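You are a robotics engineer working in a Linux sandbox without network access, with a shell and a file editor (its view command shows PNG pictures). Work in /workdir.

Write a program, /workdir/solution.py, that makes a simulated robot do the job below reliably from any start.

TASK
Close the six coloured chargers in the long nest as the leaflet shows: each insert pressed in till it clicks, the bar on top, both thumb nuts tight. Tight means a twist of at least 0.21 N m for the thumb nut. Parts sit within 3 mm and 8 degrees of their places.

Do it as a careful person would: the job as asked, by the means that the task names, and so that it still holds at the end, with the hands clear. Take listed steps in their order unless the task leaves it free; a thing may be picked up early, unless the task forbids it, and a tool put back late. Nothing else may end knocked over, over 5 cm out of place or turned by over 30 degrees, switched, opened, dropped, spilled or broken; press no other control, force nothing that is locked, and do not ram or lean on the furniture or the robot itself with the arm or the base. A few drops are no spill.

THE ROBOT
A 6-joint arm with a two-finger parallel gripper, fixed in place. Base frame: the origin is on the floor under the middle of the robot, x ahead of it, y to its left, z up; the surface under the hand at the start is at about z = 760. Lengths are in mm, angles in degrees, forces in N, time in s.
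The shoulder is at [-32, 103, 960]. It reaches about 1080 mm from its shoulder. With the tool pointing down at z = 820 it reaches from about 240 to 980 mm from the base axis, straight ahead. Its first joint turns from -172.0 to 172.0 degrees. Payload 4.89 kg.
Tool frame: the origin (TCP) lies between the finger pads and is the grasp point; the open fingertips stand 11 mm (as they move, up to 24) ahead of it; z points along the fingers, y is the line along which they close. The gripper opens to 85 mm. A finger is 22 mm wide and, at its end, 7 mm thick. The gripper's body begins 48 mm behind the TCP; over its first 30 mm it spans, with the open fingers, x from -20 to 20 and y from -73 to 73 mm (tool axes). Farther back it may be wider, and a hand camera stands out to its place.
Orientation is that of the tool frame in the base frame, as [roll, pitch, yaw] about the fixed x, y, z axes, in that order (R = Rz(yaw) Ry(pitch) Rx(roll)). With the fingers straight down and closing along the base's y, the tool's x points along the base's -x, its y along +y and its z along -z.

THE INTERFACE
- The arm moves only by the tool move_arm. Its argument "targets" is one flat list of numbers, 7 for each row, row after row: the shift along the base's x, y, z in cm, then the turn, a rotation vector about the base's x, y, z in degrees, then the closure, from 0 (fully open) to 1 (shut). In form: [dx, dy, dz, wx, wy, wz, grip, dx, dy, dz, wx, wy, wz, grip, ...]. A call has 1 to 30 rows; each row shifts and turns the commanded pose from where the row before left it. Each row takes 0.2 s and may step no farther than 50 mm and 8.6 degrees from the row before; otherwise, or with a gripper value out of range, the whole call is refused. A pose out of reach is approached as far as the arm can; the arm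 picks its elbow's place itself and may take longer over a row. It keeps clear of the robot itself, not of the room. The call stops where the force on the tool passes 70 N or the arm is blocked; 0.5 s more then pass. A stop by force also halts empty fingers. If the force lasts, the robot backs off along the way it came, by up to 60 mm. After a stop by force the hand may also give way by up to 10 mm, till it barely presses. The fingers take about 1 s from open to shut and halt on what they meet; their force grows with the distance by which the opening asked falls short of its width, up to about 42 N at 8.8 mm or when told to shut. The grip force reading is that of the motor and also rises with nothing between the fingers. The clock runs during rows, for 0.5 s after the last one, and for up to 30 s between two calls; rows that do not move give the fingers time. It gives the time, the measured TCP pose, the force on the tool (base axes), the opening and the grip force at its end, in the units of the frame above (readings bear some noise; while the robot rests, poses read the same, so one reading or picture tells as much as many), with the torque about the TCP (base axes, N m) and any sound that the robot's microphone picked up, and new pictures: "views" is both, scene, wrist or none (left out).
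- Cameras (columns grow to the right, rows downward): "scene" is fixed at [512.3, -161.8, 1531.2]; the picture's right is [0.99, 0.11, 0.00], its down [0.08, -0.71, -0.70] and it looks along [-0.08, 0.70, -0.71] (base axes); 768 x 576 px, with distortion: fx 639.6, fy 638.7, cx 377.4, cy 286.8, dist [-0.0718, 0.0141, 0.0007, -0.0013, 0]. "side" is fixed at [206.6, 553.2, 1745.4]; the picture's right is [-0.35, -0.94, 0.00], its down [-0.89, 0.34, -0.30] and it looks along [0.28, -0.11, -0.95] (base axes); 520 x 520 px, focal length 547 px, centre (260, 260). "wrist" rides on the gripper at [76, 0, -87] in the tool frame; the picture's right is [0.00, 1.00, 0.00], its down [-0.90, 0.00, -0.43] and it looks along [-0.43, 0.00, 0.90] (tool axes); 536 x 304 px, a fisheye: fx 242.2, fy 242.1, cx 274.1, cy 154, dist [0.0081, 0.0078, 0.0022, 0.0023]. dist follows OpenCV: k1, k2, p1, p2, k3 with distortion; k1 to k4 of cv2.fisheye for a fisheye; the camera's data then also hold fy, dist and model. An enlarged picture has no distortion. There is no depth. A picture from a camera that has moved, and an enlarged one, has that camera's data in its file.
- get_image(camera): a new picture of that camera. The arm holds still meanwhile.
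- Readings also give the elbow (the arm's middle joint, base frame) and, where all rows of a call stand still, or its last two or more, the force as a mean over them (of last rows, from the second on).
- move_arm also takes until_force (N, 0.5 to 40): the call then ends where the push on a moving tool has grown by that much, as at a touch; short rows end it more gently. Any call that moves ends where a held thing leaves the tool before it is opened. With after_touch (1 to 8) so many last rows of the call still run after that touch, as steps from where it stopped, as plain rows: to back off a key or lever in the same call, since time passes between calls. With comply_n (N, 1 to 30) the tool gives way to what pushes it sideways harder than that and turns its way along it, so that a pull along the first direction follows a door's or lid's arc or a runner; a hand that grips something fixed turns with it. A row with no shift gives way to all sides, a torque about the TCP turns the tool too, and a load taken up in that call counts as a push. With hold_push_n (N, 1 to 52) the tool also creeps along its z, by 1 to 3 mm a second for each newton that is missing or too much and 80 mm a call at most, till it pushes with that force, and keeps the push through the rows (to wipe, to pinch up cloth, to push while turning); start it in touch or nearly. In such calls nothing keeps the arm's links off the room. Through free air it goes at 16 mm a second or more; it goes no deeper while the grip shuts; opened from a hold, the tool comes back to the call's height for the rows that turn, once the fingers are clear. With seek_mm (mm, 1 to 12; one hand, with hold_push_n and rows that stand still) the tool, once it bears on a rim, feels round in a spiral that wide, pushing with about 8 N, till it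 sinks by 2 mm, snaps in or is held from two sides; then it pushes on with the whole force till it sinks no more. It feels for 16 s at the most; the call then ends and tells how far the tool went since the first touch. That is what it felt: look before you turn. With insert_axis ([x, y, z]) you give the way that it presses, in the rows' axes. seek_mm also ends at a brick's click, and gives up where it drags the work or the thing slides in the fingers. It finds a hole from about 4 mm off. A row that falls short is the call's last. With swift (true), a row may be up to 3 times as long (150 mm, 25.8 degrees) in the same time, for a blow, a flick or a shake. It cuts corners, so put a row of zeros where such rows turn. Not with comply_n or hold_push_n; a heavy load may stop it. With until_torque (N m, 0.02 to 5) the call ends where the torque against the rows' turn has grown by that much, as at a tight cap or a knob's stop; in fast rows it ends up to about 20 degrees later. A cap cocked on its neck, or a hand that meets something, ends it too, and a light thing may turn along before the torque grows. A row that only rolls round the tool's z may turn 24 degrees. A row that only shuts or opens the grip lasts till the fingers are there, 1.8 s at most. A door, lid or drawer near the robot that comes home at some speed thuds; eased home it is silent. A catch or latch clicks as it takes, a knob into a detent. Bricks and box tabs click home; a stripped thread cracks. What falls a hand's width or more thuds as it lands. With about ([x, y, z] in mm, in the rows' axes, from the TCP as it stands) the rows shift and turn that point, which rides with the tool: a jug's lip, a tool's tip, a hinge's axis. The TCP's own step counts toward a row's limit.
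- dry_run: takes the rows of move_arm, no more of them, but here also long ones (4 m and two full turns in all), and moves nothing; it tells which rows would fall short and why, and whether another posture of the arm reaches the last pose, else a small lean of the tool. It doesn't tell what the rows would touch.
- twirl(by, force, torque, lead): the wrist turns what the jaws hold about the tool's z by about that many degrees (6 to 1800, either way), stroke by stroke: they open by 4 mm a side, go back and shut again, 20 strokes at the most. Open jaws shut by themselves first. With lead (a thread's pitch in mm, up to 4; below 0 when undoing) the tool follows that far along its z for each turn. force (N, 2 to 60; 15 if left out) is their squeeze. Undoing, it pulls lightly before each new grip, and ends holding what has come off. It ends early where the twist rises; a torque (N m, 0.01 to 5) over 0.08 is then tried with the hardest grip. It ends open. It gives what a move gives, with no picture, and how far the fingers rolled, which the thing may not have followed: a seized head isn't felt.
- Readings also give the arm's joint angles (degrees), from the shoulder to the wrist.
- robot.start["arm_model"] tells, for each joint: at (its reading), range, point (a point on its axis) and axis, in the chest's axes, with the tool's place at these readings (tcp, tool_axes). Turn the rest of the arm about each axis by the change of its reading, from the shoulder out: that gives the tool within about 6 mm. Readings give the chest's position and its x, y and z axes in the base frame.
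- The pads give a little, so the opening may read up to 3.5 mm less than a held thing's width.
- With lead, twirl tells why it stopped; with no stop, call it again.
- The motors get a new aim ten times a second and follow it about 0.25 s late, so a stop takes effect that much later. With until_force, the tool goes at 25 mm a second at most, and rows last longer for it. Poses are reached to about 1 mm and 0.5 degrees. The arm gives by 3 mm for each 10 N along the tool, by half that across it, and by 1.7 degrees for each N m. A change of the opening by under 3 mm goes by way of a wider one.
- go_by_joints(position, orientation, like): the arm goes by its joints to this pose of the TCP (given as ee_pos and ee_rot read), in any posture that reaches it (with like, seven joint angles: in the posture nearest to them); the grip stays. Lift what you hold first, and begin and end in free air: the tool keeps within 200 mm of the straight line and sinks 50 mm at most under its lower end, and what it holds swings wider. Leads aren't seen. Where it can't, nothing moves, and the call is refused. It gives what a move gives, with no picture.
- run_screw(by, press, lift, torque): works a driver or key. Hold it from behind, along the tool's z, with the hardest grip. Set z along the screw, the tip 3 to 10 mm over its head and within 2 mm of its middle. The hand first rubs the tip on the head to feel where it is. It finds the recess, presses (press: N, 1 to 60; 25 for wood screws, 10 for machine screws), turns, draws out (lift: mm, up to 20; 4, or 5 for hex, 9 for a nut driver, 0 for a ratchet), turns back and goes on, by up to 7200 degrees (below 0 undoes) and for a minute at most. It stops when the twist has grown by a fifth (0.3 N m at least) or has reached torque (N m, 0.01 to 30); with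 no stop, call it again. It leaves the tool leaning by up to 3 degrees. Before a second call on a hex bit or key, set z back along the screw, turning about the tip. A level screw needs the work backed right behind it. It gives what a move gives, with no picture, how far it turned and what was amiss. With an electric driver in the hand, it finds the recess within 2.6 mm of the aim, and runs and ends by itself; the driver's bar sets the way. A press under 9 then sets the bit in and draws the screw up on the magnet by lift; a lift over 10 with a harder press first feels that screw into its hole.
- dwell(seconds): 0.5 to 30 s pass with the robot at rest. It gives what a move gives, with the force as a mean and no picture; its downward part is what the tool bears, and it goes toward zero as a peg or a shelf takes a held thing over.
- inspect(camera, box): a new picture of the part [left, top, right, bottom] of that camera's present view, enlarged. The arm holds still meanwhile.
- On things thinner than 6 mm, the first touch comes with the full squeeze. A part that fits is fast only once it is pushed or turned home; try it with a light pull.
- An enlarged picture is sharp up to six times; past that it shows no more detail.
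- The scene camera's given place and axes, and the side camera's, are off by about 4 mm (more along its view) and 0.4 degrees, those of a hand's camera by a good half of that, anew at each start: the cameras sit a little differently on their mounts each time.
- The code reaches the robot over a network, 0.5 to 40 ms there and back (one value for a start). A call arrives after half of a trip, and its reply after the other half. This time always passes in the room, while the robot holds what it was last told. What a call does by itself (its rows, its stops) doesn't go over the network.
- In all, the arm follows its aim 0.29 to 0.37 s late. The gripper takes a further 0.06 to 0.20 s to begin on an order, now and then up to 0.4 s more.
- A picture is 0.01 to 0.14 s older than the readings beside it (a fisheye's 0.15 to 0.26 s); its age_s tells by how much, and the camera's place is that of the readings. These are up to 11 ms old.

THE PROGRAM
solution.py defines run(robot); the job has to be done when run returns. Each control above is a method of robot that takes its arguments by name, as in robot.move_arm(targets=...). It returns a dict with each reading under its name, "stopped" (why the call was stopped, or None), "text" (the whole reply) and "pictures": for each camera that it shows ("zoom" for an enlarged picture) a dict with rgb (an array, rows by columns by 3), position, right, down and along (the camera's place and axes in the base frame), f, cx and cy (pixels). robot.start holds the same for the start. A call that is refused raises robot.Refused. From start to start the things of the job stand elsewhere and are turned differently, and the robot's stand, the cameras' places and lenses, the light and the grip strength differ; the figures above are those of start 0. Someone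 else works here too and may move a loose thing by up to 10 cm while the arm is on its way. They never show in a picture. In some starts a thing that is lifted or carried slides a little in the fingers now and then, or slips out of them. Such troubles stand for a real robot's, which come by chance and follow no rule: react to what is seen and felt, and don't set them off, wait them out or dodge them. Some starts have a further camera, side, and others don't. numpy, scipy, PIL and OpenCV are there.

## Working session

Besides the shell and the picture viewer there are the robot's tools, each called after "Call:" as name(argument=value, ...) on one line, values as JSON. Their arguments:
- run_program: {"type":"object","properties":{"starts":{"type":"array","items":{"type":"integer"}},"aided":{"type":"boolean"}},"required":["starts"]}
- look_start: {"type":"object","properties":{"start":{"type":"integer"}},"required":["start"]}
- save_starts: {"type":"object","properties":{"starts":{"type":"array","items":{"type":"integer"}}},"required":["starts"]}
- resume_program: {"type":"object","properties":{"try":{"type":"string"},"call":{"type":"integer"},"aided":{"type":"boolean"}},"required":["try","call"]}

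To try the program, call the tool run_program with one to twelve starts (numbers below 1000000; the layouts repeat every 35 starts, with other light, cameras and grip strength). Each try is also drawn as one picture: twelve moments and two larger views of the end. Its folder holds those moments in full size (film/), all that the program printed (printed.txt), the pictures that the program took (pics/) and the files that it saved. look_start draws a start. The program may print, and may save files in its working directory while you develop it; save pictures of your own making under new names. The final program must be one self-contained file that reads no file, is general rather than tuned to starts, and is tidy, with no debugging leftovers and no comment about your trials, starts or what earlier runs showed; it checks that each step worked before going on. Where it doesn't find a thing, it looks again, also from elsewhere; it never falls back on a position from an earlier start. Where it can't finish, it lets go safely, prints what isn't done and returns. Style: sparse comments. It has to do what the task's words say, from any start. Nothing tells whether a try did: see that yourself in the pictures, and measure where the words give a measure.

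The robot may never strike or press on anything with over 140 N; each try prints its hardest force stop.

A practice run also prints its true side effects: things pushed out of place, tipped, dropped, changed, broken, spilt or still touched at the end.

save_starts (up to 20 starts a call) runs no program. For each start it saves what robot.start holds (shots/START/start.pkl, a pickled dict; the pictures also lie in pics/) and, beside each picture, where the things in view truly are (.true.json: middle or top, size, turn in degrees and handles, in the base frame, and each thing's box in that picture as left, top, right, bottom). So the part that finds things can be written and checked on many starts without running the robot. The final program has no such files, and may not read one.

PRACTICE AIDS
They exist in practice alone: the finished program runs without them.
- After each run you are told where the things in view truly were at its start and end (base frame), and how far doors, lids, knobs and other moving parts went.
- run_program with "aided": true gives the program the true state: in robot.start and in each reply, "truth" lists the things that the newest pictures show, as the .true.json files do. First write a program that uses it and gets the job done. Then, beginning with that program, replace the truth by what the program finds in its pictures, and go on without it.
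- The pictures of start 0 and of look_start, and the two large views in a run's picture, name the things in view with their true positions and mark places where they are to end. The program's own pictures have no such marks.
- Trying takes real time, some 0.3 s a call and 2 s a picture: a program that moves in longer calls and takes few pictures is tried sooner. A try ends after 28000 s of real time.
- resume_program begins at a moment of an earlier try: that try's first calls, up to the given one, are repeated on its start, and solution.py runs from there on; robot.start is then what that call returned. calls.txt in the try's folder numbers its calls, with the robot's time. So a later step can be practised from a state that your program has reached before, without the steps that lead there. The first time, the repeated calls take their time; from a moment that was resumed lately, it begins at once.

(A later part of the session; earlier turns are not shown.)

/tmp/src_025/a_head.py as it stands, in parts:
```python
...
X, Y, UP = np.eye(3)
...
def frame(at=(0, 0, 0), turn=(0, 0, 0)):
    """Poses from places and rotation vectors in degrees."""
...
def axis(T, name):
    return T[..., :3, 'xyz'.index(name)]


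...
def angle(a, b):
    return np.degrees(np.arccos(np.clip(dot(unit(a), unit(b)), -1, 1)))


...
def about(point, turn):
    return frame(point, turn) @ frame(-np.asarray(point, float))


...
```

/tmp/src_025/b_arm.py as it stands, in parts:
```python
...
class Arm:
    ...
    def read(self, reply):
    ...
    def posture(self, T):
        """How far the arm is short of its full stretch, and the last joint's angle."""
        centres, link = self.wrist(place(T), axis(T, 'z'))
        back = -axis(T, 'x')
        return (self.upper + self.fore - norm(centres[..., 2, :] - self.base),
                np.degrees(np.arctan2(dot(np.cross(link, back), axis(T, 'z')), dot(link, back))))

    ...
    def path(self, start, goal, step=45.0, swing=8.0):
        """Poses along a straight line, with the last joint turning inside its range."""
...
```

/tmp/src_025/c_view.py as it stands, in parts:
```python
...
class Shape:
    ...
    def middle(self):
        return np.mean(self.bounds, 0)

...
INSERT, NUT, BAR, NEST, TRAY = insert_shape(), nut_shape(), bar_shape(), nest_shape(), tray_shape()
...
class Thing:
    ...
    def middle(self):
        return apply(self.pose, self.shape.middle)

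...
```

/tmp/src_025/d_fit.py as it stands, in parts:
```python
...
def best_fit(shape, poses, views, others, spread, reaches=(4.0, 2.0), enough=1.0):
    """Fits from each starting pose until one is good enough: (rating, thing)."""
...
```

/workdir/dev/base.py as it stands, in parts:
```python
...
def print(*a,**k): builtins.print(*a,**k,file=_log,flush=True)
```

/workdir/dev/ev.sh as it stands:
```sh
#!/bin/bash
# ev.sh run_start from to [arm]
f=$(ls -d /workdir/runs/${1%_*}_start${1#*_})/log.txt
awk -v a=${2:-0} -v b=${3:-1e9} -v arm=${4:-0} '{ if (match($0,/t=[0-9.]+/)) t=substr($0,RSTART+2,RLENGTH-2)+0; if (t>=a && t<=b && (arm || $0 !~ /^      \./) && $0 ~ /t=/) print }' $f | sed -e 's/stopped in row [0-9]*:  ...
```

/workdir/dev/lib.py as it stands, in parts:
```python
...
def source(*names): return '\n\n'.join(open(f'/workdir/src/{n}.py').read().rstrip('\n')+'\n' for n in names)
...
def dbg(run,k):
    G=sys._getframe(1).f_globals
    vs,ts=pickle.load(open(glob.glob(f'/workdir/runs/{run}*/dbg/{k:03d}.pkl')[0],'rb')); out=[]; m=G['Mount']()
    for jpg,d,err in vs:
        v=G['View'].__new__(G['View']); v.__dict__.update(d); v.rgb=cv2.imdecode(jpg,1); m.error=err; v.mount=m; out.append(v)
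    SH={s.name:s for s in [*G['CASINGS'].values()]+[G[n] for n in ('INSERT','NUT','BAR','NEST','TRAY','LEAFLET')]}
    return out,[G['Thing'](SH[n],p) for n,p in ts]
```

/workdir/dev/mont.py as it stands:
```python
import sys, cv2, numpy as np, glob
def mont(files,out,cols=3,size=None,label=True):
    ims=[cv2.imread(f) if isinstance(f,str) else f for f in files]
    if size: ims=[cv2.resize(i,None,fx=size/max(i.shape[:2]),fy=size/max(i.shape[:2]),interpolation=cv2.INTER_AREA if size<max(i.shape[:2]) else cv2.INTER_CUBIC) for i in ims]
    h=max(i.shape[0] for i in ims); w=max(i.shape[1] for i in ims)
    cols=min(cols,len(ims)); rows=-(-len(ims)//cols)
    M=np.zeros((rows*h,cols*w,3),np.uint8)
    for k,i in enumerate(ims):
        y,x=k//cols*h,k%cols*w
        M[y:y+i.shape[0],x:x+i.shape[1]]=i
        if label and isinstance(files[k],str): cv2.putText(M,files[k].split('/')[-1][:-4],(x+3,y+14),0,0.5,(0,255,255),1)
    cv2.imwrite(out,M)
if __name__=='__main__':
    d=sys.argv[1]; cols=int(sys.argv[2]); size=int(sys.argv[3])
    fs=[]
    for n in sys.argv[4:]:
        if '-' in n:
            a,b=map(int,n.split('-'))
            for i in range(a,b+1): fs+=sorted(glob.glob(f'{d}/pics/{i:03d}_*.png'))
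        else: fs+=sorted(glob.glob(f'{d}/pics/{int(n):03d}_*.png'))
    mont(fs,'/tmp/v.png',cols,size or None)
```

View /tmp/m.jpg

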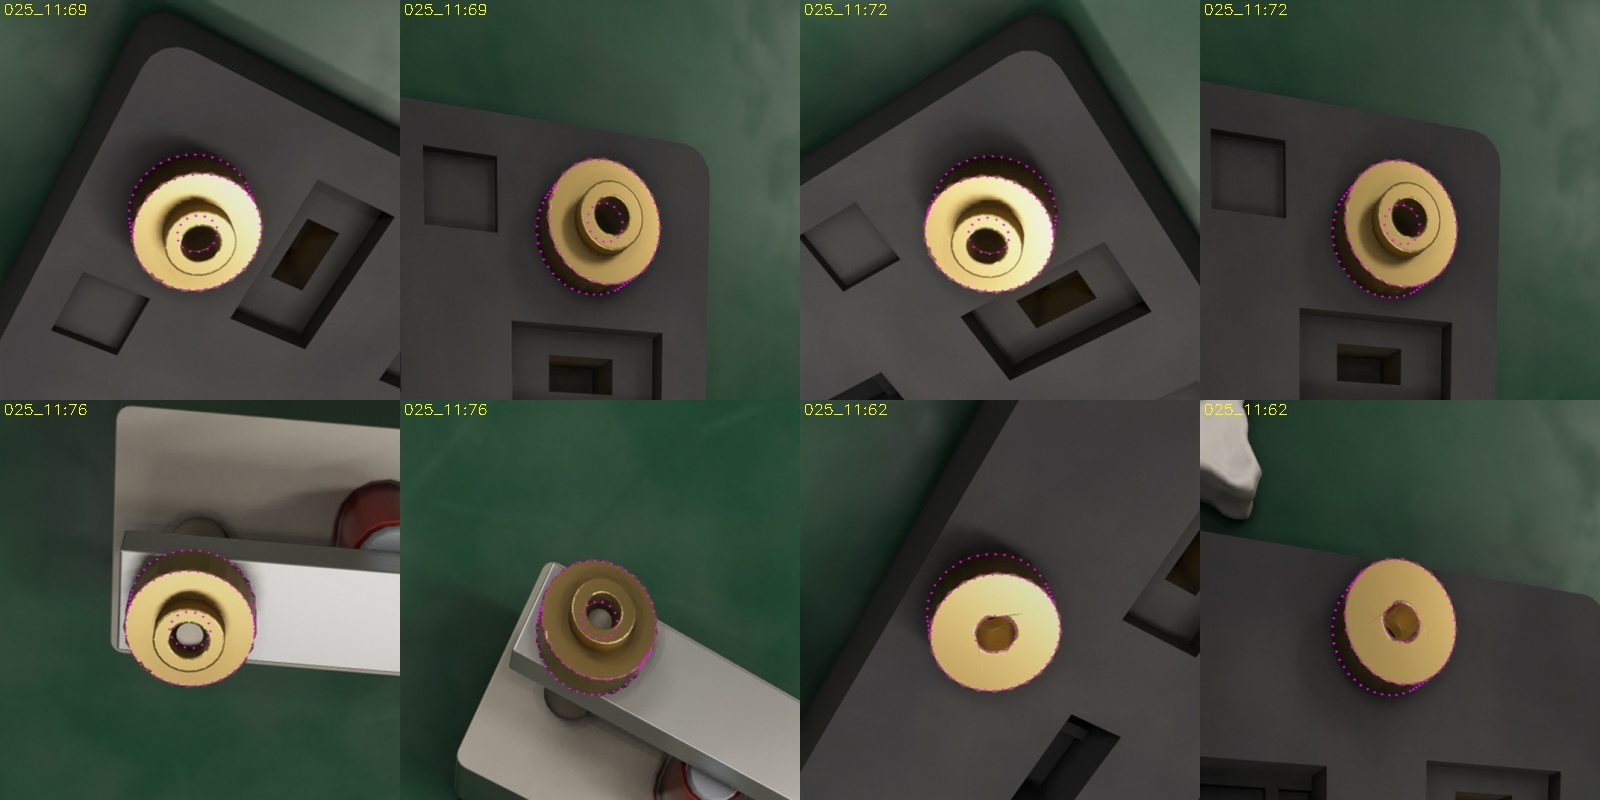

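```bash
cd /workdir; grep -n "fell short" -B6 runs/025_start3/log.txt | cut -c1-200 | head -50; W=300 dev/ev.sh 025_3 560 900 | cut -c1-300; for r in 024_15 025_16 025_11 023_18; do echo $r; dev/ev.sh $r | grep " hold " | awk '{print $5,$6,$7,$8}' | tr '\n' ';'; echo; done
```

```text
204-      . t=423.6 [794.3, 640.3, 831.2] [170.4, -47.2, 120.0] err [-1.12  0.38 -0.2 ] F [-0.6, 0.8, 0.5] w 28.1  
205-      . t=425.3 [797.6, 640.7, 812.3] [170.4, -47.2, 120.0] err [ 0.22 -0.04 -0.29] F [-0.2, 0.1, -0.8] w 28.1  
206-      . t=426.6 [797.6, 640.7, 812.4] [170.4, -47.2, 120.0] err [ 0.21 -0.03 -0.03] F [-0.6, 0.0, -0.1] w 17.0  
207-t=427 cpu=74  gripped [ 0.18 -0.06 -0.16] 17.0
208-      . t=427.8 [794.4, 639.9, 839.4] [170.4, -47.2, 120.0] err [-0.09  0.37 -0.83] F [-0.8, 0.0, -0.9] w 17.0  
209-      . t=430.8 [636.3, 572.1, 907.1] [-175.5, -34.5, 159.0] err [157.81  68.87  17.27] F [0.4, 0.7, -0.4] w 17.0  
210:t=431 cpu=74  TROUBLE the arm fell short
--
414-      . t=1186.9 [350.8, 683.9, 1075.5] [180.0, -11.9, -52.9] err [-1.67  0.26 -4.27] F [0.8, -0.3, 0.1] w 85.4  
415-      . t=1190.2 [498.7, 758.3, 1074.4] [-171.5, -12.0, -0.3] err [-1.27 -0.94 -1.57] F [0.5, -0.6, 0.5] w 85.4  
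416-      . t=1192.9 [649.7, 637.4, 1078.2] [179.9, -11.8, 22.0] err [-3.17 -0.94 -1.57] F [0.6, -0.3, 0.8] w 85.4  
417-      . t=1195.8 [795.8, 457.9, 1074.3] [-171.3, -12.2, 2.3] err [-1.47 -1.94 -1.27] F [-0.4, 0.8, -0.3] w 85.4  
418-      . t=1198.5 [624.0, 337.2, 1078.9] [-179.9, -12.0, 2.8] err [-3.47 -1.54 -0.87] F [-0.8, -0.4, 0.5] w 85.4  
419-      . t=1201.2 [481.2, 473.6, 1073.1] [180.0, -11.8, 19.7] err [-1.07  2.56 -6.67] F [-0.1, 0.2, -0.1] w 85.4  
420:t=1201 cpu=407  TROUBLE the arm fell short
421-      . t=1202.3 [481.8, 471.7, 1106.9] [180.0, -11.8, 19.7] err [ 0.6 -1.9  3.8] F [-0.1, 0.1, 0.7] w 85.4  
422-      . t=1203.2 [481.8, 471.8, 1106.7] [180.0, -11.8, 19.7] err [ 0.6 -1.8  3.6] F [1.0, 0.4, 0.4] w 85.4  
423-      . t=1205.9 [345.6, 599.9, 1087.6] [-179.8, -11.9, 36.8] err [ 3.6 -4.5  7.8] F [0.0, -0.9, 0.0] w 85.4  
424:t=1206 cpu=407  TROUBLE the arm fell short
--
466-      . t=1383.3 [640.5, 367.3, 956.5] [170.4, 19.4, -106.1] err [-3.2  2.3 -0.8] F [0.6, 0.1, 0.0] w 85.4  
467-t=1383 cpu=498 [090] look round
468-t=1383 cpu=514  TROUBLE no insert was found that can be taken
469-      . t=1401.0 [646.6, 367.2, 984.8] [170.4, 19.3, -106.1] err [-1.7  3.3 -2.1] F [-0.2, -0.4, 1.1] w 85.4  
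470-      . t=1401.9 [646.5, 367.2, 984.8] [170.4, 19.4, -106.1] err [-1.8  3.3 -2.1] F [-0.6, 0.3, -0.2] w 85.4  
471-      . t=1405.5 [345.6, 685.0, 1078.2] [-179.9, -12.1, -52.9] err [-6.9  1.3 -1.5] F [-0.7, 0.0, -0.7] w 85.4  
472:t=1406 cpu=514  TROUBLE the arm fell short
--
475-      . t=1409.5 [355.1, 683.3, 1080.0] [179.8, -11.7, -52.9] err [ 2.6 -0.4  0.3] F [0.6, -0.5, -0.5] w 85.4  
476-      . t=1412.8 [502.6, 759.8, 1075.8] [-171.7, -12.1, -0.1] err [ 2.5  0.5 -0.1] F [0.1, 0.0, 0.5] w 85.4  
477-      . t=1415.5 [657.4, 637.6, 1079.5] [180.0, -11.9, 22.5] err [ 4.5 -0.7 -0.2] F [-0.1, 0.5, 0.0] w 85.4  
478-      . t=1418.4 [803.9, 458.4, 1075.2] [-171.7, -12.3, 2.6] err [ 6.7 -1.4 -0.3] F [-0.1, 0.2, -0.3] w 85.4  
479-      . t=1421.1 [631.0, 336.8, 1080.4] [179.7, -11.9, 2.9] err [ 3.6 -1.9  0.7] F [0.3, -0.7, -0.1] w 85.4  
480-      . t=1423.8 [489.1, 471.3, 1081.0] [179.6, -11.9, 19.7] err [6.9 0.2 1.3] F [0.4, 0.6, -0.3] w 85.4  
481:t=1424 cpu=515  TROUBLE the arm fell short
t=566 lowered (0, 0) 3 3.6 [ 0.53 -0.85]
t=577 pressed 15 -0.07 ['snap']
t=580 [046] confirm 0.91 [('re
t=590 [047] study insert 0.74 [661.63 786.62 777.71] 7.3 | truth ins [-0.37 -0.38 -1.29] yaw 120.0 tilt 8
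t=614 [048] study insert 0.62 [629.65 437.32 766.29] 87.46 | truth ins [-0.35 0.32 -0.71] yaw 152.0 tilt 87
t=636 [049] study insert 0.06 [455.53 559.92 814.67] 31.49 | truth closing nest [29.53 24.92 8.67] yaw 136.0 tilt 0
t=643 [050] study insert 0.06 [497.78 513.63 808.53] 27.4 | truth ins [30.78 18.63 0.53] yaw -134.0 tilt 0
t=650 [051] study insert 0.07 [429.28 583.05 809.31] 18.65 | truth yellow casing [17.28 36.05 13.31] yaw 46.0 tilt 0
t=659 [052] study insert 0.11 [925.5 424.36 782.1 ] 36.76 | truth thumb nut [190.5 -59.64 -10.9 ] yaw -45.0 tilt 0
t=666 [053] study insert 0.07 [879.7 388.48 781.68] 31.74 | truth thumb nut [144.7 -95.52 -11.32] yaw -45.0 tilt 0
t=674 [054] study insert 0.05 [387.97 592.51 811.4 ] 35.93 | truth ins [ 2.97 18.51 3.4 ] yaw -135.0 tilt 0
t=680 [055] study insert 0.07 [445.52 497.76 808.92] 30.2 | truth ins [-21.48 2.76 0.92] yaw -134.0 tilt 0
t=695 [056] look round
t=733 [057] look round
t=733 TROUBLE no insert was found that can be taken
t=772 [058] survey [('bar', 0.97, ([ 0., 66., 4.])), ('thumb nut', 0.88, ([-156., -33., 5.])), ('thumb nut', 0.88, ([156., -33., 5.])), ('insert', 0.67, ([-110., 130., -9.])), ('insert', 0.54, ([ 114., -141., -21.])), ('thumb nut', 0.53, ([ -80., -210., 21.])), ('thumb nut', 0.44, ([-118., -222., 21
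t=799 [059] study insert 0.75 [662.01 786.34 777.84] 7.62 | truth ins [ 0.01 -0.66 -1.16] yaw 120.0 tilt 8
t=816 [060] study insert 0.54 [629.82 437.58 764.66] 87.3 | truth ins [-0.18 0.58 -2.34] yaw 152.0 tilt 87
t=834 [061] study insert 0.07 [466.25 539.17 809.05] 13.75 | truth yellow casing [27.25 17.17 13.05] yaw 46.0 tilt 0
t=845 [062] study insert 0.2 [612.71 406.47 782.5 ] 135.61 | truth ins [-17.29 -30.53 15.5 ] yaw 152.0 tilt 87
t=853 [063] study insert 0.24 [690.24 827.99 780.75] 21.14 | truth ins [28.24 40.99 1.75] yaw 120.0 tilt 8
t=860 [064] study insert 0.05 [403.47 606.25 808.09] 23.05 | truth ins [18.47 32.25 0.09] yaw -135.0 tilt 0
t=867 [065] study insert 0.07 [441.74 501.6 808.54] 30.94 | truth yellow casing [ 2.74 -20.4 12.54] yaw 46.0 tilt 0
t=875 [066] study insert 0.08 [874.32 392.85 778.73] 12.99 | truth thumb nut [139.32 -91.15 -14.27] yaw -45.0 tilt 0
t=889 [067] look round
024_15
[-0.37 0.15 1.01] [-0.22;[-0.48 -0.07 0.89] [-0.19;[-0.69 0.09 0.73] [;[-0.77 0.4 0.66] [;[-0.68 -0.17 0.74] [-0.61;[ 0.33 -0.12 1.47];[ 0. 0.15 -0.02];[ 0.05 -0.01 0.03];[0.3 0.22 1.45] [-0.77;[-0.12 0.04 -0.08] [-0.88;[0.05 0.1 0.04] [-0.73;[-0.8 0.04 0.65] [-0.28;[2.03 0.08 0.36] [;[ 1. -0.17 2.05];[0.01 0.03 0.06] [-0.01;[0.25 0.17 0.24] [;[-0.12 -0.4 -0.09] [-0.64;
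025_16
[-1.34 -0.34 1.5 ];[-0.5 -0.5 0.87] [-0.4;[-0.03 -0.04 -0.01] [;[-0.21 -0.09 -0.15] [-0.24;[-0.54 -0.55 -1.55] [-0.46;[-0.51 -0.64 0.87] [-0.73;[ 0.06 -0.02 0.03];[-0.67 -0.66 0.75] [;[-0.27 -0.02 1. ];[-0.64 -0.42 0.81] [1.22;[ 0.09 -0.72 1.3;[-0.21 -0.15 1.08] [;[-0.33 0.25 -0.24] [-3.28;[ 0.1 -0.45 0.07];[ 1.22 -0.34 0.96];[-2.68 -0.16 0.64] [;
025_11
[-1.28 -0.09 0.27] [-0.3;[-0.48 0.16 0.9 ];[ 0.02 -0.21 0.04];[-1.03 -0.14 0.46] [-0.8;[ 0.23 -0.07 0.17];[-1.11 -0.39 0.57] [-0.8;[-1.25 -0.14 0.46] [-1.41;[ 0.18 -0.06 0.17];[-0.49 -0.46 0.85] [;[-0.74 0.01 0.69] [-0.58;[ 0.17 -0.32 0.16];[-0.69 -0.15 0.72] [-1.22;[-0.34 -0.12 -0.19] [-0.61;[-0.55 -0.21 -0.39] [-0.05;[-0.97 -0.22 0.57] [;[-1.49 -0.27 0.23] [-0.68;[-0. -0.12 -0.19] [0.05;[ 0.25 -0.19 -1.06];[-0.19 0.02 -0.17] [;[-0.31 -0.53 -0.25] [;[-0.84 -0.4 -0.6 ];[ 0. -0.16 3.73];[-0.64 -0.13 -0.47] [;[-1.05 -0.43 -0.79] [;[0.79 0.12 1.87] [-0.47;
023_18
[ 0.07 -0.8 0.04];[ 0.06 -0.22 0.07];[ 0.6 -0.1 0.43];[ 0.08 -0.67 0.09];[ 0.27 -0.45 0.28];[-0.02 -0.62 0.01] [-0.74;[-0.43 -0.24 0.94] [-0.69;[-0.74 -0.26 0.69] [-0.11;[-0.29 -0.41 1.01] [;[0.35 0.13 0.3 ];[-1.02 -0.03 -0.7 ];[ 0.52 -0.25 0.41];[-0. -0.11 -0.15] [;[ 0.06 -0.36 0.04];[-0.21 -0.09 -0.18] [;[ 0.74 -0.03 -0.74];[-0.11 0.07 -0.08] [-0.14;[-0.11 0.06 -0.1 ];[ 0.23 -0.01 0.17];[0.02 0.01 0.01] [;[ 0.02 -0.17 0.02];[-0. 0.1 -0. ];[-0.02 -0.03 -0.03] [-0.07;[0.15 0.19 0.09] [-0.06;[ 0.06 -0.08 0.05];[ 0.69 -0.05 -0.74];[-0.14 -0.05 -0.1 ];[0.12 0.21 0.09] [;[-0.13 0.16 -0.12] [-0.04;[ 0.18 -0.43 0.09];[-0.19 0.26 -0.16] [-0.03;[ 0.86 0.08 -0.59];[-0.01 0.2 -0.01] [;[-0.12 -0.15 -0.08] [-0.2;[0.22 0.05 0.16] [-0.12;[-0.23 -0.07 -0.17] [;[ 0.01 -0.04 -0.01];[ 0.6 0.22 -0.83];[0.06 0.09 0.03] [-0.06;[ 0.13 -0.27 0.07];[ 0.02 0.14 -0.01];[-0.13 0.01 -0.09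] [;[ 0.06 -0.05 0.04];[ 0.62 0.14 -0.82];[-0.18 0.25 -0.12] [;[0.14 0.26 0.1 ];[ 0.03 -0.34 0.02];[ 0.17 -0.04 0.12];[-0.05 0.38 -0.07] [-0.07;[-0.16 -0.13 -0.13] [-0.17;[0.01 0.1 0.01] [-0.25;[-0.34 -0.52 -0.24] [;[ 0.02 0.33 -0.02];[-0.02 -0.25 -0.03] [;[-0.05 0.01 -0.04] [;[-0.36 -0.07 -0.28] [-0.24;[-0.04 0.13 -0.03] [-0.24;[0.18 0.01 0.13] [-0.04;[-0.14 -0.07 -0.1 ];[-0.33 0.14 -0.25] [;[0.06 0.08 0.06] [-0.12;[ 0.19 -0.02 0.16];[ 0.02 -0.18 0.02];[ 0.88 0.1 -0.59];[-0.08 0.01 -0.06] [;[-0.01 0.04 -0.01] [;[ 0. -0.16 0.;[-0.16 0.03 -0.11] [;[0.32 0.16 0.27] [-0.33;[ 0.56 0.04 -0.89];[0.04 0.2 0.01] [;
```

```bash
cd /workdir; head -c 600 runs/025_start3/calls.txt; grep -n -i -E "short|reach" runs/025_start3/calls.txt | cut -c1-400 | head; grep -E " 43[0-9]\.[0-9]| 42[5-9]\.[0-9]" runs/025_start3/calls.txt | cut -c1-300; W=170 dev/ev.sh 025_3 410 470 1 | cut -c1-150
```

```text
1 4.2 s move_arm
2 4.2 s inspect
3 11.8 s move_arm
4 13.7 s move_arm
5 13.8 s inspect
6 18.2 s move_arm
7 18.3 s inspect
8 21.1 s move_arm
9 21.1 s inspect
10 26.2 s move_arm
11 26.2 s inspect
12 29.0 s move_arm
13 29.0 s inspect
14 31.7 s move_arm
15 31.7 s inspect
16 34.9 s move_arm
17 34.9 s inspect
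18 37.7 s move_arm
19 37.7 s inspect
20 40.6 s move_arm
21 40.6 s inspect
22 43.3 s move_arm
23 43.4 s inspect
24 75.7 s move_arm
25 75.7 s inspect
26 80.0 s move_arm
27 80.1 s inspect
28 84.7 s move_arm
29 84.7 s inspect
30 86.3 s move_arm
31 88.1 s move_arm
32 89.4 s move_arm
33 90.5 s move_ar193 425.3 s move_arm
194 426.6 s move_arm
195 427.8 s move_arm
196 430.8 s move_arm
197 432.1 s move_arm
198 436.1 s move_arm
199 439.0 s move_arm
 . t=420.2 [794.3, 639.2, 939.2] [168.8, -47.5, 121.2] err [-0.32 -0.22 -0.5 ] F [0.3, 0.2, 0.1] w 28.1 
 . t=422.0 [792.3, 639.4, 839.0] [170.3, -47.2, 120.1] err [-2.32 -0.02 -1.4 ] F [0.5, -0.3, 0.7] w 28.1 
t=422 [037] last look 0.84 [-0.05 0.08 0.01] | truth ins [ 0.62 -0.34 -1.84] yaw 116.0 tilt 8
 . t=423.6 [794.3, 640.3, 831.2] [170.4, -47.2, 120.0] err [-1.12 0.38 -0.2 ] F [-0.6, 0.8, 0.5] w 28.1 
 . t=425.3 [797.6, 640.7, 812.3] [170.4, -47.2, 120.0] err [ 0.22 -0.04 -0.29] F [-0.2, 0.1, -0.8] w 28.1 
 . t=426.6 [797.6, 640.7, 812.4] [170.4, -47.2, 120.0] err [ 0.21 -0.03 -0.03] F [-0.6, 0.0, -0.1] w 17.0 
t=427 gripped [ 0.18 -0.06 -0.16] 17.0
 . t=427.8 [794.4, 639.9, 839.4] [170.4, -47.2, 120.0] err [-0.09 0.37 -0.83] F [-0.8, 0.0, -0.9] w 17.0 
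 . t=430.8 [636.3, 572.1, 907.1] [-175.5, -34.5, 159.0] err [157.81 68.87 17.27] F [0.4, 0.7, -0.4] w 17.0 
t=431 TROUBLE the arm fell short
 . t=432.1 [637.2, 573.6, 937.2] [-178.7, -33.2, 160.9] err [ 0.3 -0.3 0.2] F [0.9, 0.5, -0.4] w 17.0 
 . t=436.1 [645.4, 321.1, 844.8] [-178.5, -33.0, -107.6] err [-1.7 -0.3 1.2] F [0.6, 0.5, -0.4] w 16.6 
 . t=439.0 [645.3, 320.2, 816.5] [-178.5, -33.0, -107.6] err [-1.8 -1.2 9.9] F [0.3, 0.4, 0.9] w 16.6 TOUCH
 . t=440.3 [644.5, 320.3, 816.4] [-178.6, -32.9, -107.6] err [-2.6 -1.07 -0.11] F [0.0, -0.9, 0.1] w 26.5 
 . t=441.5 [642.7, 318.3, 856.3] [-178.6, -32.9, -107.6] err [-3.7 -3.27 -0.21] F [-0.7, 0.4, 0.3] w 26.5 
 . t=445.6 [374.9, 692.4, 1080.1] [-180.0, -11.8, -83.1] err [-4.2 -2.07 0.09] F [-0.1, 0.1, -0.2] w 85.3 
 . t=449.5 [498.6, 756.0, 1076.4] [-171.2, -12.0, -0.5] err [-0.9 -3.07 0.19] F [0.1, 0.3, 0.0] w 85.3 
 . t=452.2 [651.8, 636.1, 1080.6] [-179.8, -11.7, 22.1] err [-0.7 -2.07 0.59] F [0.5, 0.0, -0.4] w 85.3 
 . t=455.1 [793.7, 462.0, 1075.2] [-171.2, -12.3, 2.1] err [-3.2 2.23 -0.61] F [-0.7, 1.1, -0.6] w 85.3 
 . t=457.8 [621.9, 339.8, 1079.5] [-179.9, -11.9, 2.8] err [-5.4 1.23 -0.51] F [-0.4, 0.2, -0.2] w 85.3 
 . t=460.6 [479.8, 470.0, 1082.1] [180.0, -11.8, 19.4] err [-2.1 -0.87 2.09] F [0.5, -0.4, 0.9] w 85.3 
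t=461 [038] survey [('bar', 0.97, ([-0., 66., 5.])), ('thumb nut', 0.89, ([-156., -33., 5.])), ('thumb nut', 0.87, ([156., -33., 5.])), ('insert', 0.8
```

```bash
cd /workdir; cat > /tmp/r2.py <<'EOF'
import sys,re,time; sys.path.insert(0,'/workdir/dev')
from lib import *
def note(*a,**k): pass
exec(source('a_head','b_arm'))
class R: pass
rb=R(); rb.start=pickle.load(open(f'/workdir/shots/3/start.pkl','rb')); a=Arm(rb)
def P(p,r):
    T=frame(p); T[:3,:3]=Rotation.from_euler('xyz',r,degrees=True).as_matrix(); return T
for p,r in (([794.4,639.9,839.4],[170.4,-47.2,120]),([794.4,639.9,907],[170.4,-47.2,120]),([636.3,572.1,907.1],[-175.5,-34.5,159.0]),([637.2, 573.6, 937.2],[-178.7, -33.2, 160.9])):
    T=P(p,r); print(a.posture(T),axis(T,'z'))
EOF
python3 /tmp/r2.py; W=200 dev/ev.sh 025_3 395 421 0;  grep -m1 "\[058\] survey" runs/025_start3/log.txt | sed -e 's/array//g' -e 's/  */ /g'; python3 /tmp/c1.py 025_3 58 662,787 630,437
```

```text
(np.float64(10.088282530277752), np.float64(89.13915232244472)) [-0.22  0.71 -0.67]
(np.float64(4.6541470222753105), np.float64(89.13915232244472)) [-0.22  0.71 -0.67]
(np.float64(-0.00041943440646718955), np.float64(42.76085712397243)) [-0.56  0.13 -0.82]
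(np.float64(2.7128827290057416), np.float64(42.17146985000086)) [-0.52  0.16 -0.84]
t=395 pressed 15 -0.07 ['snap']
t=398 [035] confirm 0.89 [('re
t=407 [036] study insert 0.72 [796.66 650.62 777.15] 8.2 | truth ins [ 0.66 -0.38 -1.85] yaw 116.0 tilt 8
t=407 direct insert 2 0 80.16 48.11 28.0
t=772 cpu=216 [058] survey [('bar', 0.97, ([ 0., 66., 4.])), ('thumb nut', 0.88, ([-156., -33., 5.])), ('thumb nut', 0.88, ([156., -33., 5.])), ('insert', 0.67, ([-110., 130., -9.])), ('insert', 0.54, ([ 114., -141., -21.])), ('thumb nut', 0.53, ([ -80., -210., 21.])), ('thumb nut', 0.44, ([-118., -222., 21.])), ('insert', 0.29, ([-167., -188., 20.])), ('insert', 0.29, ([ -72., -187., 20.])), ('insert', 0.28, ([ -64., -240., 20.])), ('insert', 0.26, ([ 124., -175., -21.])), ('insert', 0.26, ([313., 5., -10.])), ('insert', 0.25, ([-120., 171., -10.]))]
```

View /tmp/m.jpg

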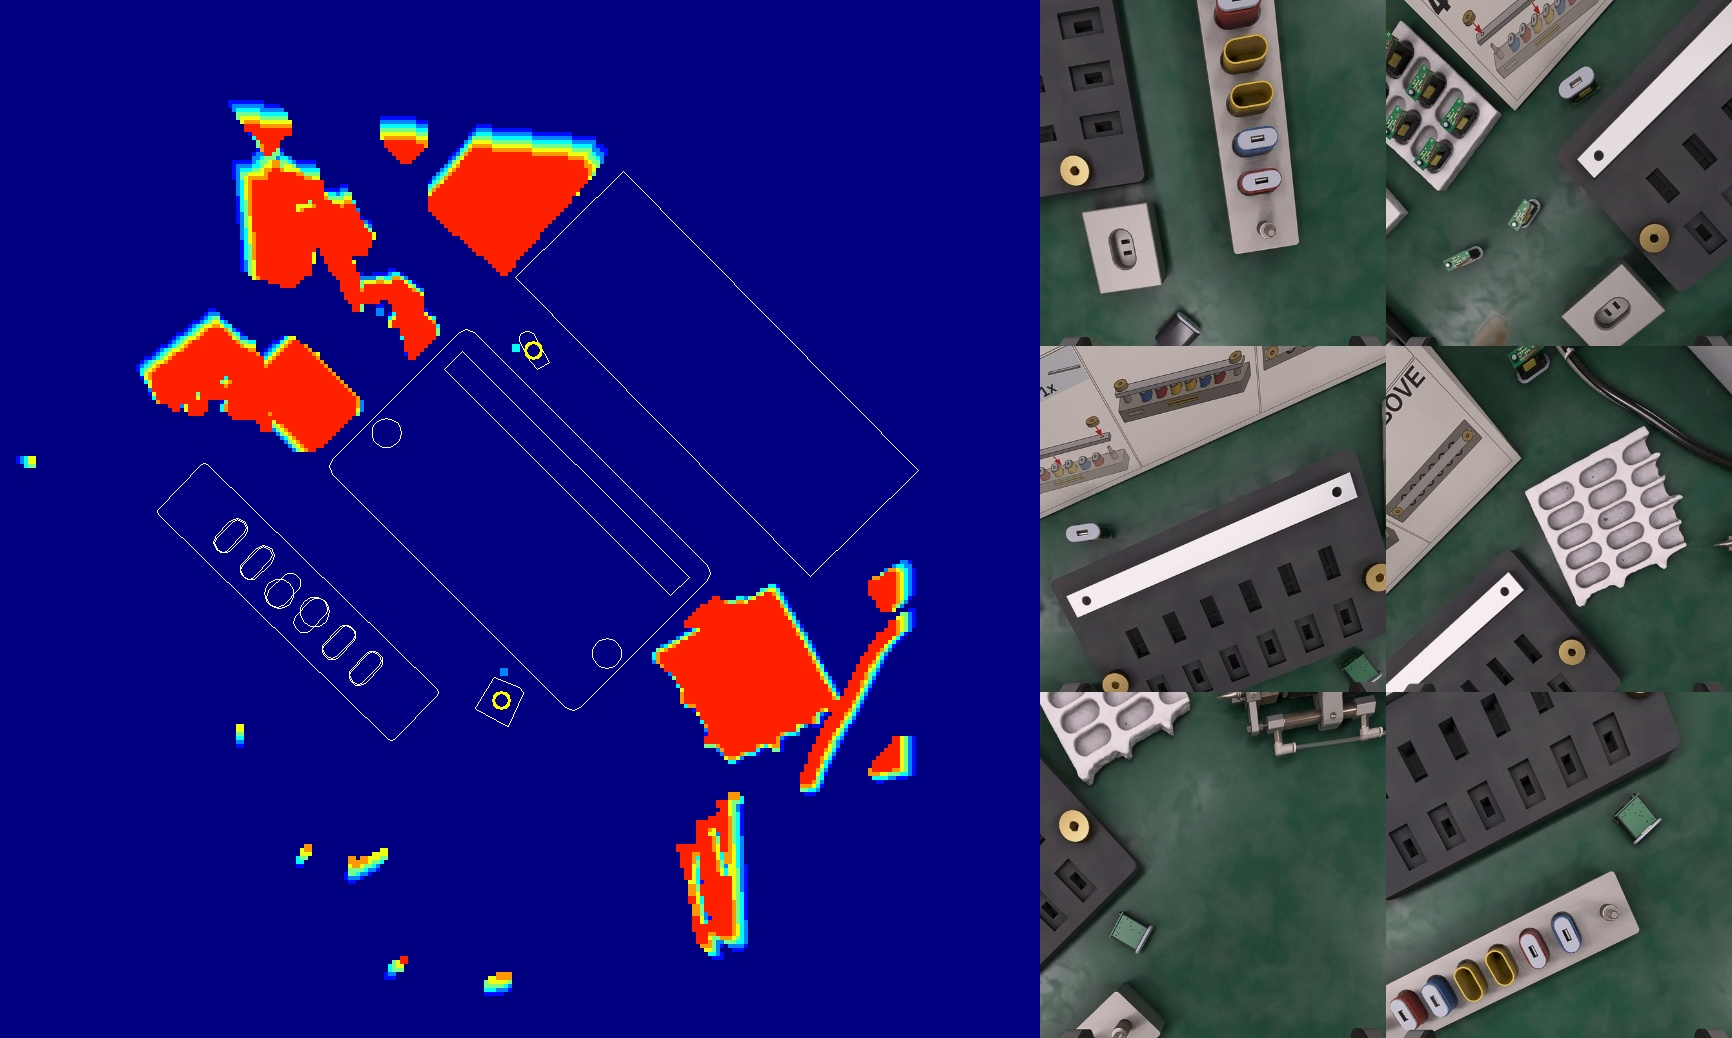

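```bash
cd /workdir; cat > /tmp/n1.py <<'EOF'
import sys,re,time; sys.path.insert(0,'/workdir/dev')
from lib import *
def note(*a,**k): pass
exec(source('a_head','b_arm','c_view','d_fit','e_find'))
for f in sorted(glob.glob('/workdir/runs/025*/log.txt')):
    r=f.split('/')[-2]
    for m in re.finditer(r'\[(\d+)\] study thumb nut ([\d.]+).*truth thumb nut.*tilt (\d+)',open(f).read()):
        vs,ts=dbg(r+'/',int(m[1])); p=ts[0].pose; out=[]
        for q in (p, p@about(-5.5*UP,(0,180,0))):
            s,t=best_fit(NUT,[q],vs,[],(2,2,2,6,6,5),(5,2.5,1.3)); out+=[round(s,2),round(t.middle[2],1),round(angle(axis(t.pose,'z'),UP))]
        print(r,m[1],m[3],[float(x) for x in out])
EOF
sed -i 's#runs/{run}\*/dbg#runs/{run}{"" if run.endswith("/") else "*"}/dbg#' dev/lib.py; sed -i "s#runs/{run}{\"\" if run.endswith(\"/\") else \"\*\"}/dbg#runs/{run}/dbg#" dev/lib.py; grep -n "runs/{run}" dev/lib.py; python3 /tmp/n1.py
```

```text
16:    s,C,T,out=pickle.load(open(f'/workdir/runs/{run}/data.pkl','rb'))
29:    vs,ts=pickle.load(open(glob.glob(f'/workdir/runs/{run}/dbg/{k:03d}.pkl')[0],'rb')); out=[]; m=G['Mount']()
025_start10 063 0 [0.76, 792.1, 0.0, 0.47, 797.1, 180.0]
025_start10 067 0 [0.77, 792.6, 0.0, 0.46, 797.7, 180.0]
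025_start11 062 0 [0.8, 792.5, 0.0, 0.48, 797.5, 180.0]
025_start11 065 0 [0.78, 792.6, 1.0, 0.48, 797.6, 180.0]
025_start11 069 180 [0.76, 790.1, 1.0, 0.84, 795.2, 179.0]
025_start11 072 180 [0.76, 790.3, 0.0, 0.84, 795.3, 180.0]
025_start11 076 180 [0.76, 843.1, 1.0, 0.84, 848.1, 179.0]
025_start11 080 180 [0.75, 842.9, 1.0, 0.81, 847.9, 180.0]
025_start11 084 180 [0.75, 843.6, 1.0, 0.83, 848.6, 179.0]
025_start11 088 180 [0.74, 842.9, 0.0, 0.83, 847.9, 180.0]
025_start11 092 180 [0.74, 843.1, 0.0, 0.83, 848.1, 180.0]
025_start11 096 180 [0.74, 842.9, 0.0, 0.82, 847.9, 180.0]
025_start12 066 0 [0.63, 792.3, 1.0, 0.38, 797.3, 180.0]
025_start12 070 0 [0.72, 792.9, 0.0, 0.43, 797.9, 180.0]
025_start13 073 0 [0.62, 792.6, 1.0, 0.36, 797.7, 179.0]
025_start13 078 0 [0.7, 792.0, 0.0, 0.42, 797.0, 180.0]
025_start14 071 0 [0.77, 795.1, 0.0, 0.47, 800.1, 180.0]
025_start14 075 0 [0.83, 791.3, 0.0, 0.51, 796.3, 180.0]
025_start17 058 0 [0.79, 792.4, 1.0, 0.48, 797.4, 179.0]
025_start17 062 0 [0.83, 795.4, 0.0, 0.5, 800.4, 180.0]
025_start19 066 0 [0.78, 792.6, 0.0, 0.47, 797.6, 180.0]
025_start19 070 0 [0.75, 792.9, 0.0, 0.45, 798.0, 180.0]
025_start9 077 0 [0.79, 792.4, 1.0, 0.47, 797.4, 179.0]
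025_start9 081 0 [0.82, 792.3, 0.0, 0.5, 797.3, 180.0]
```

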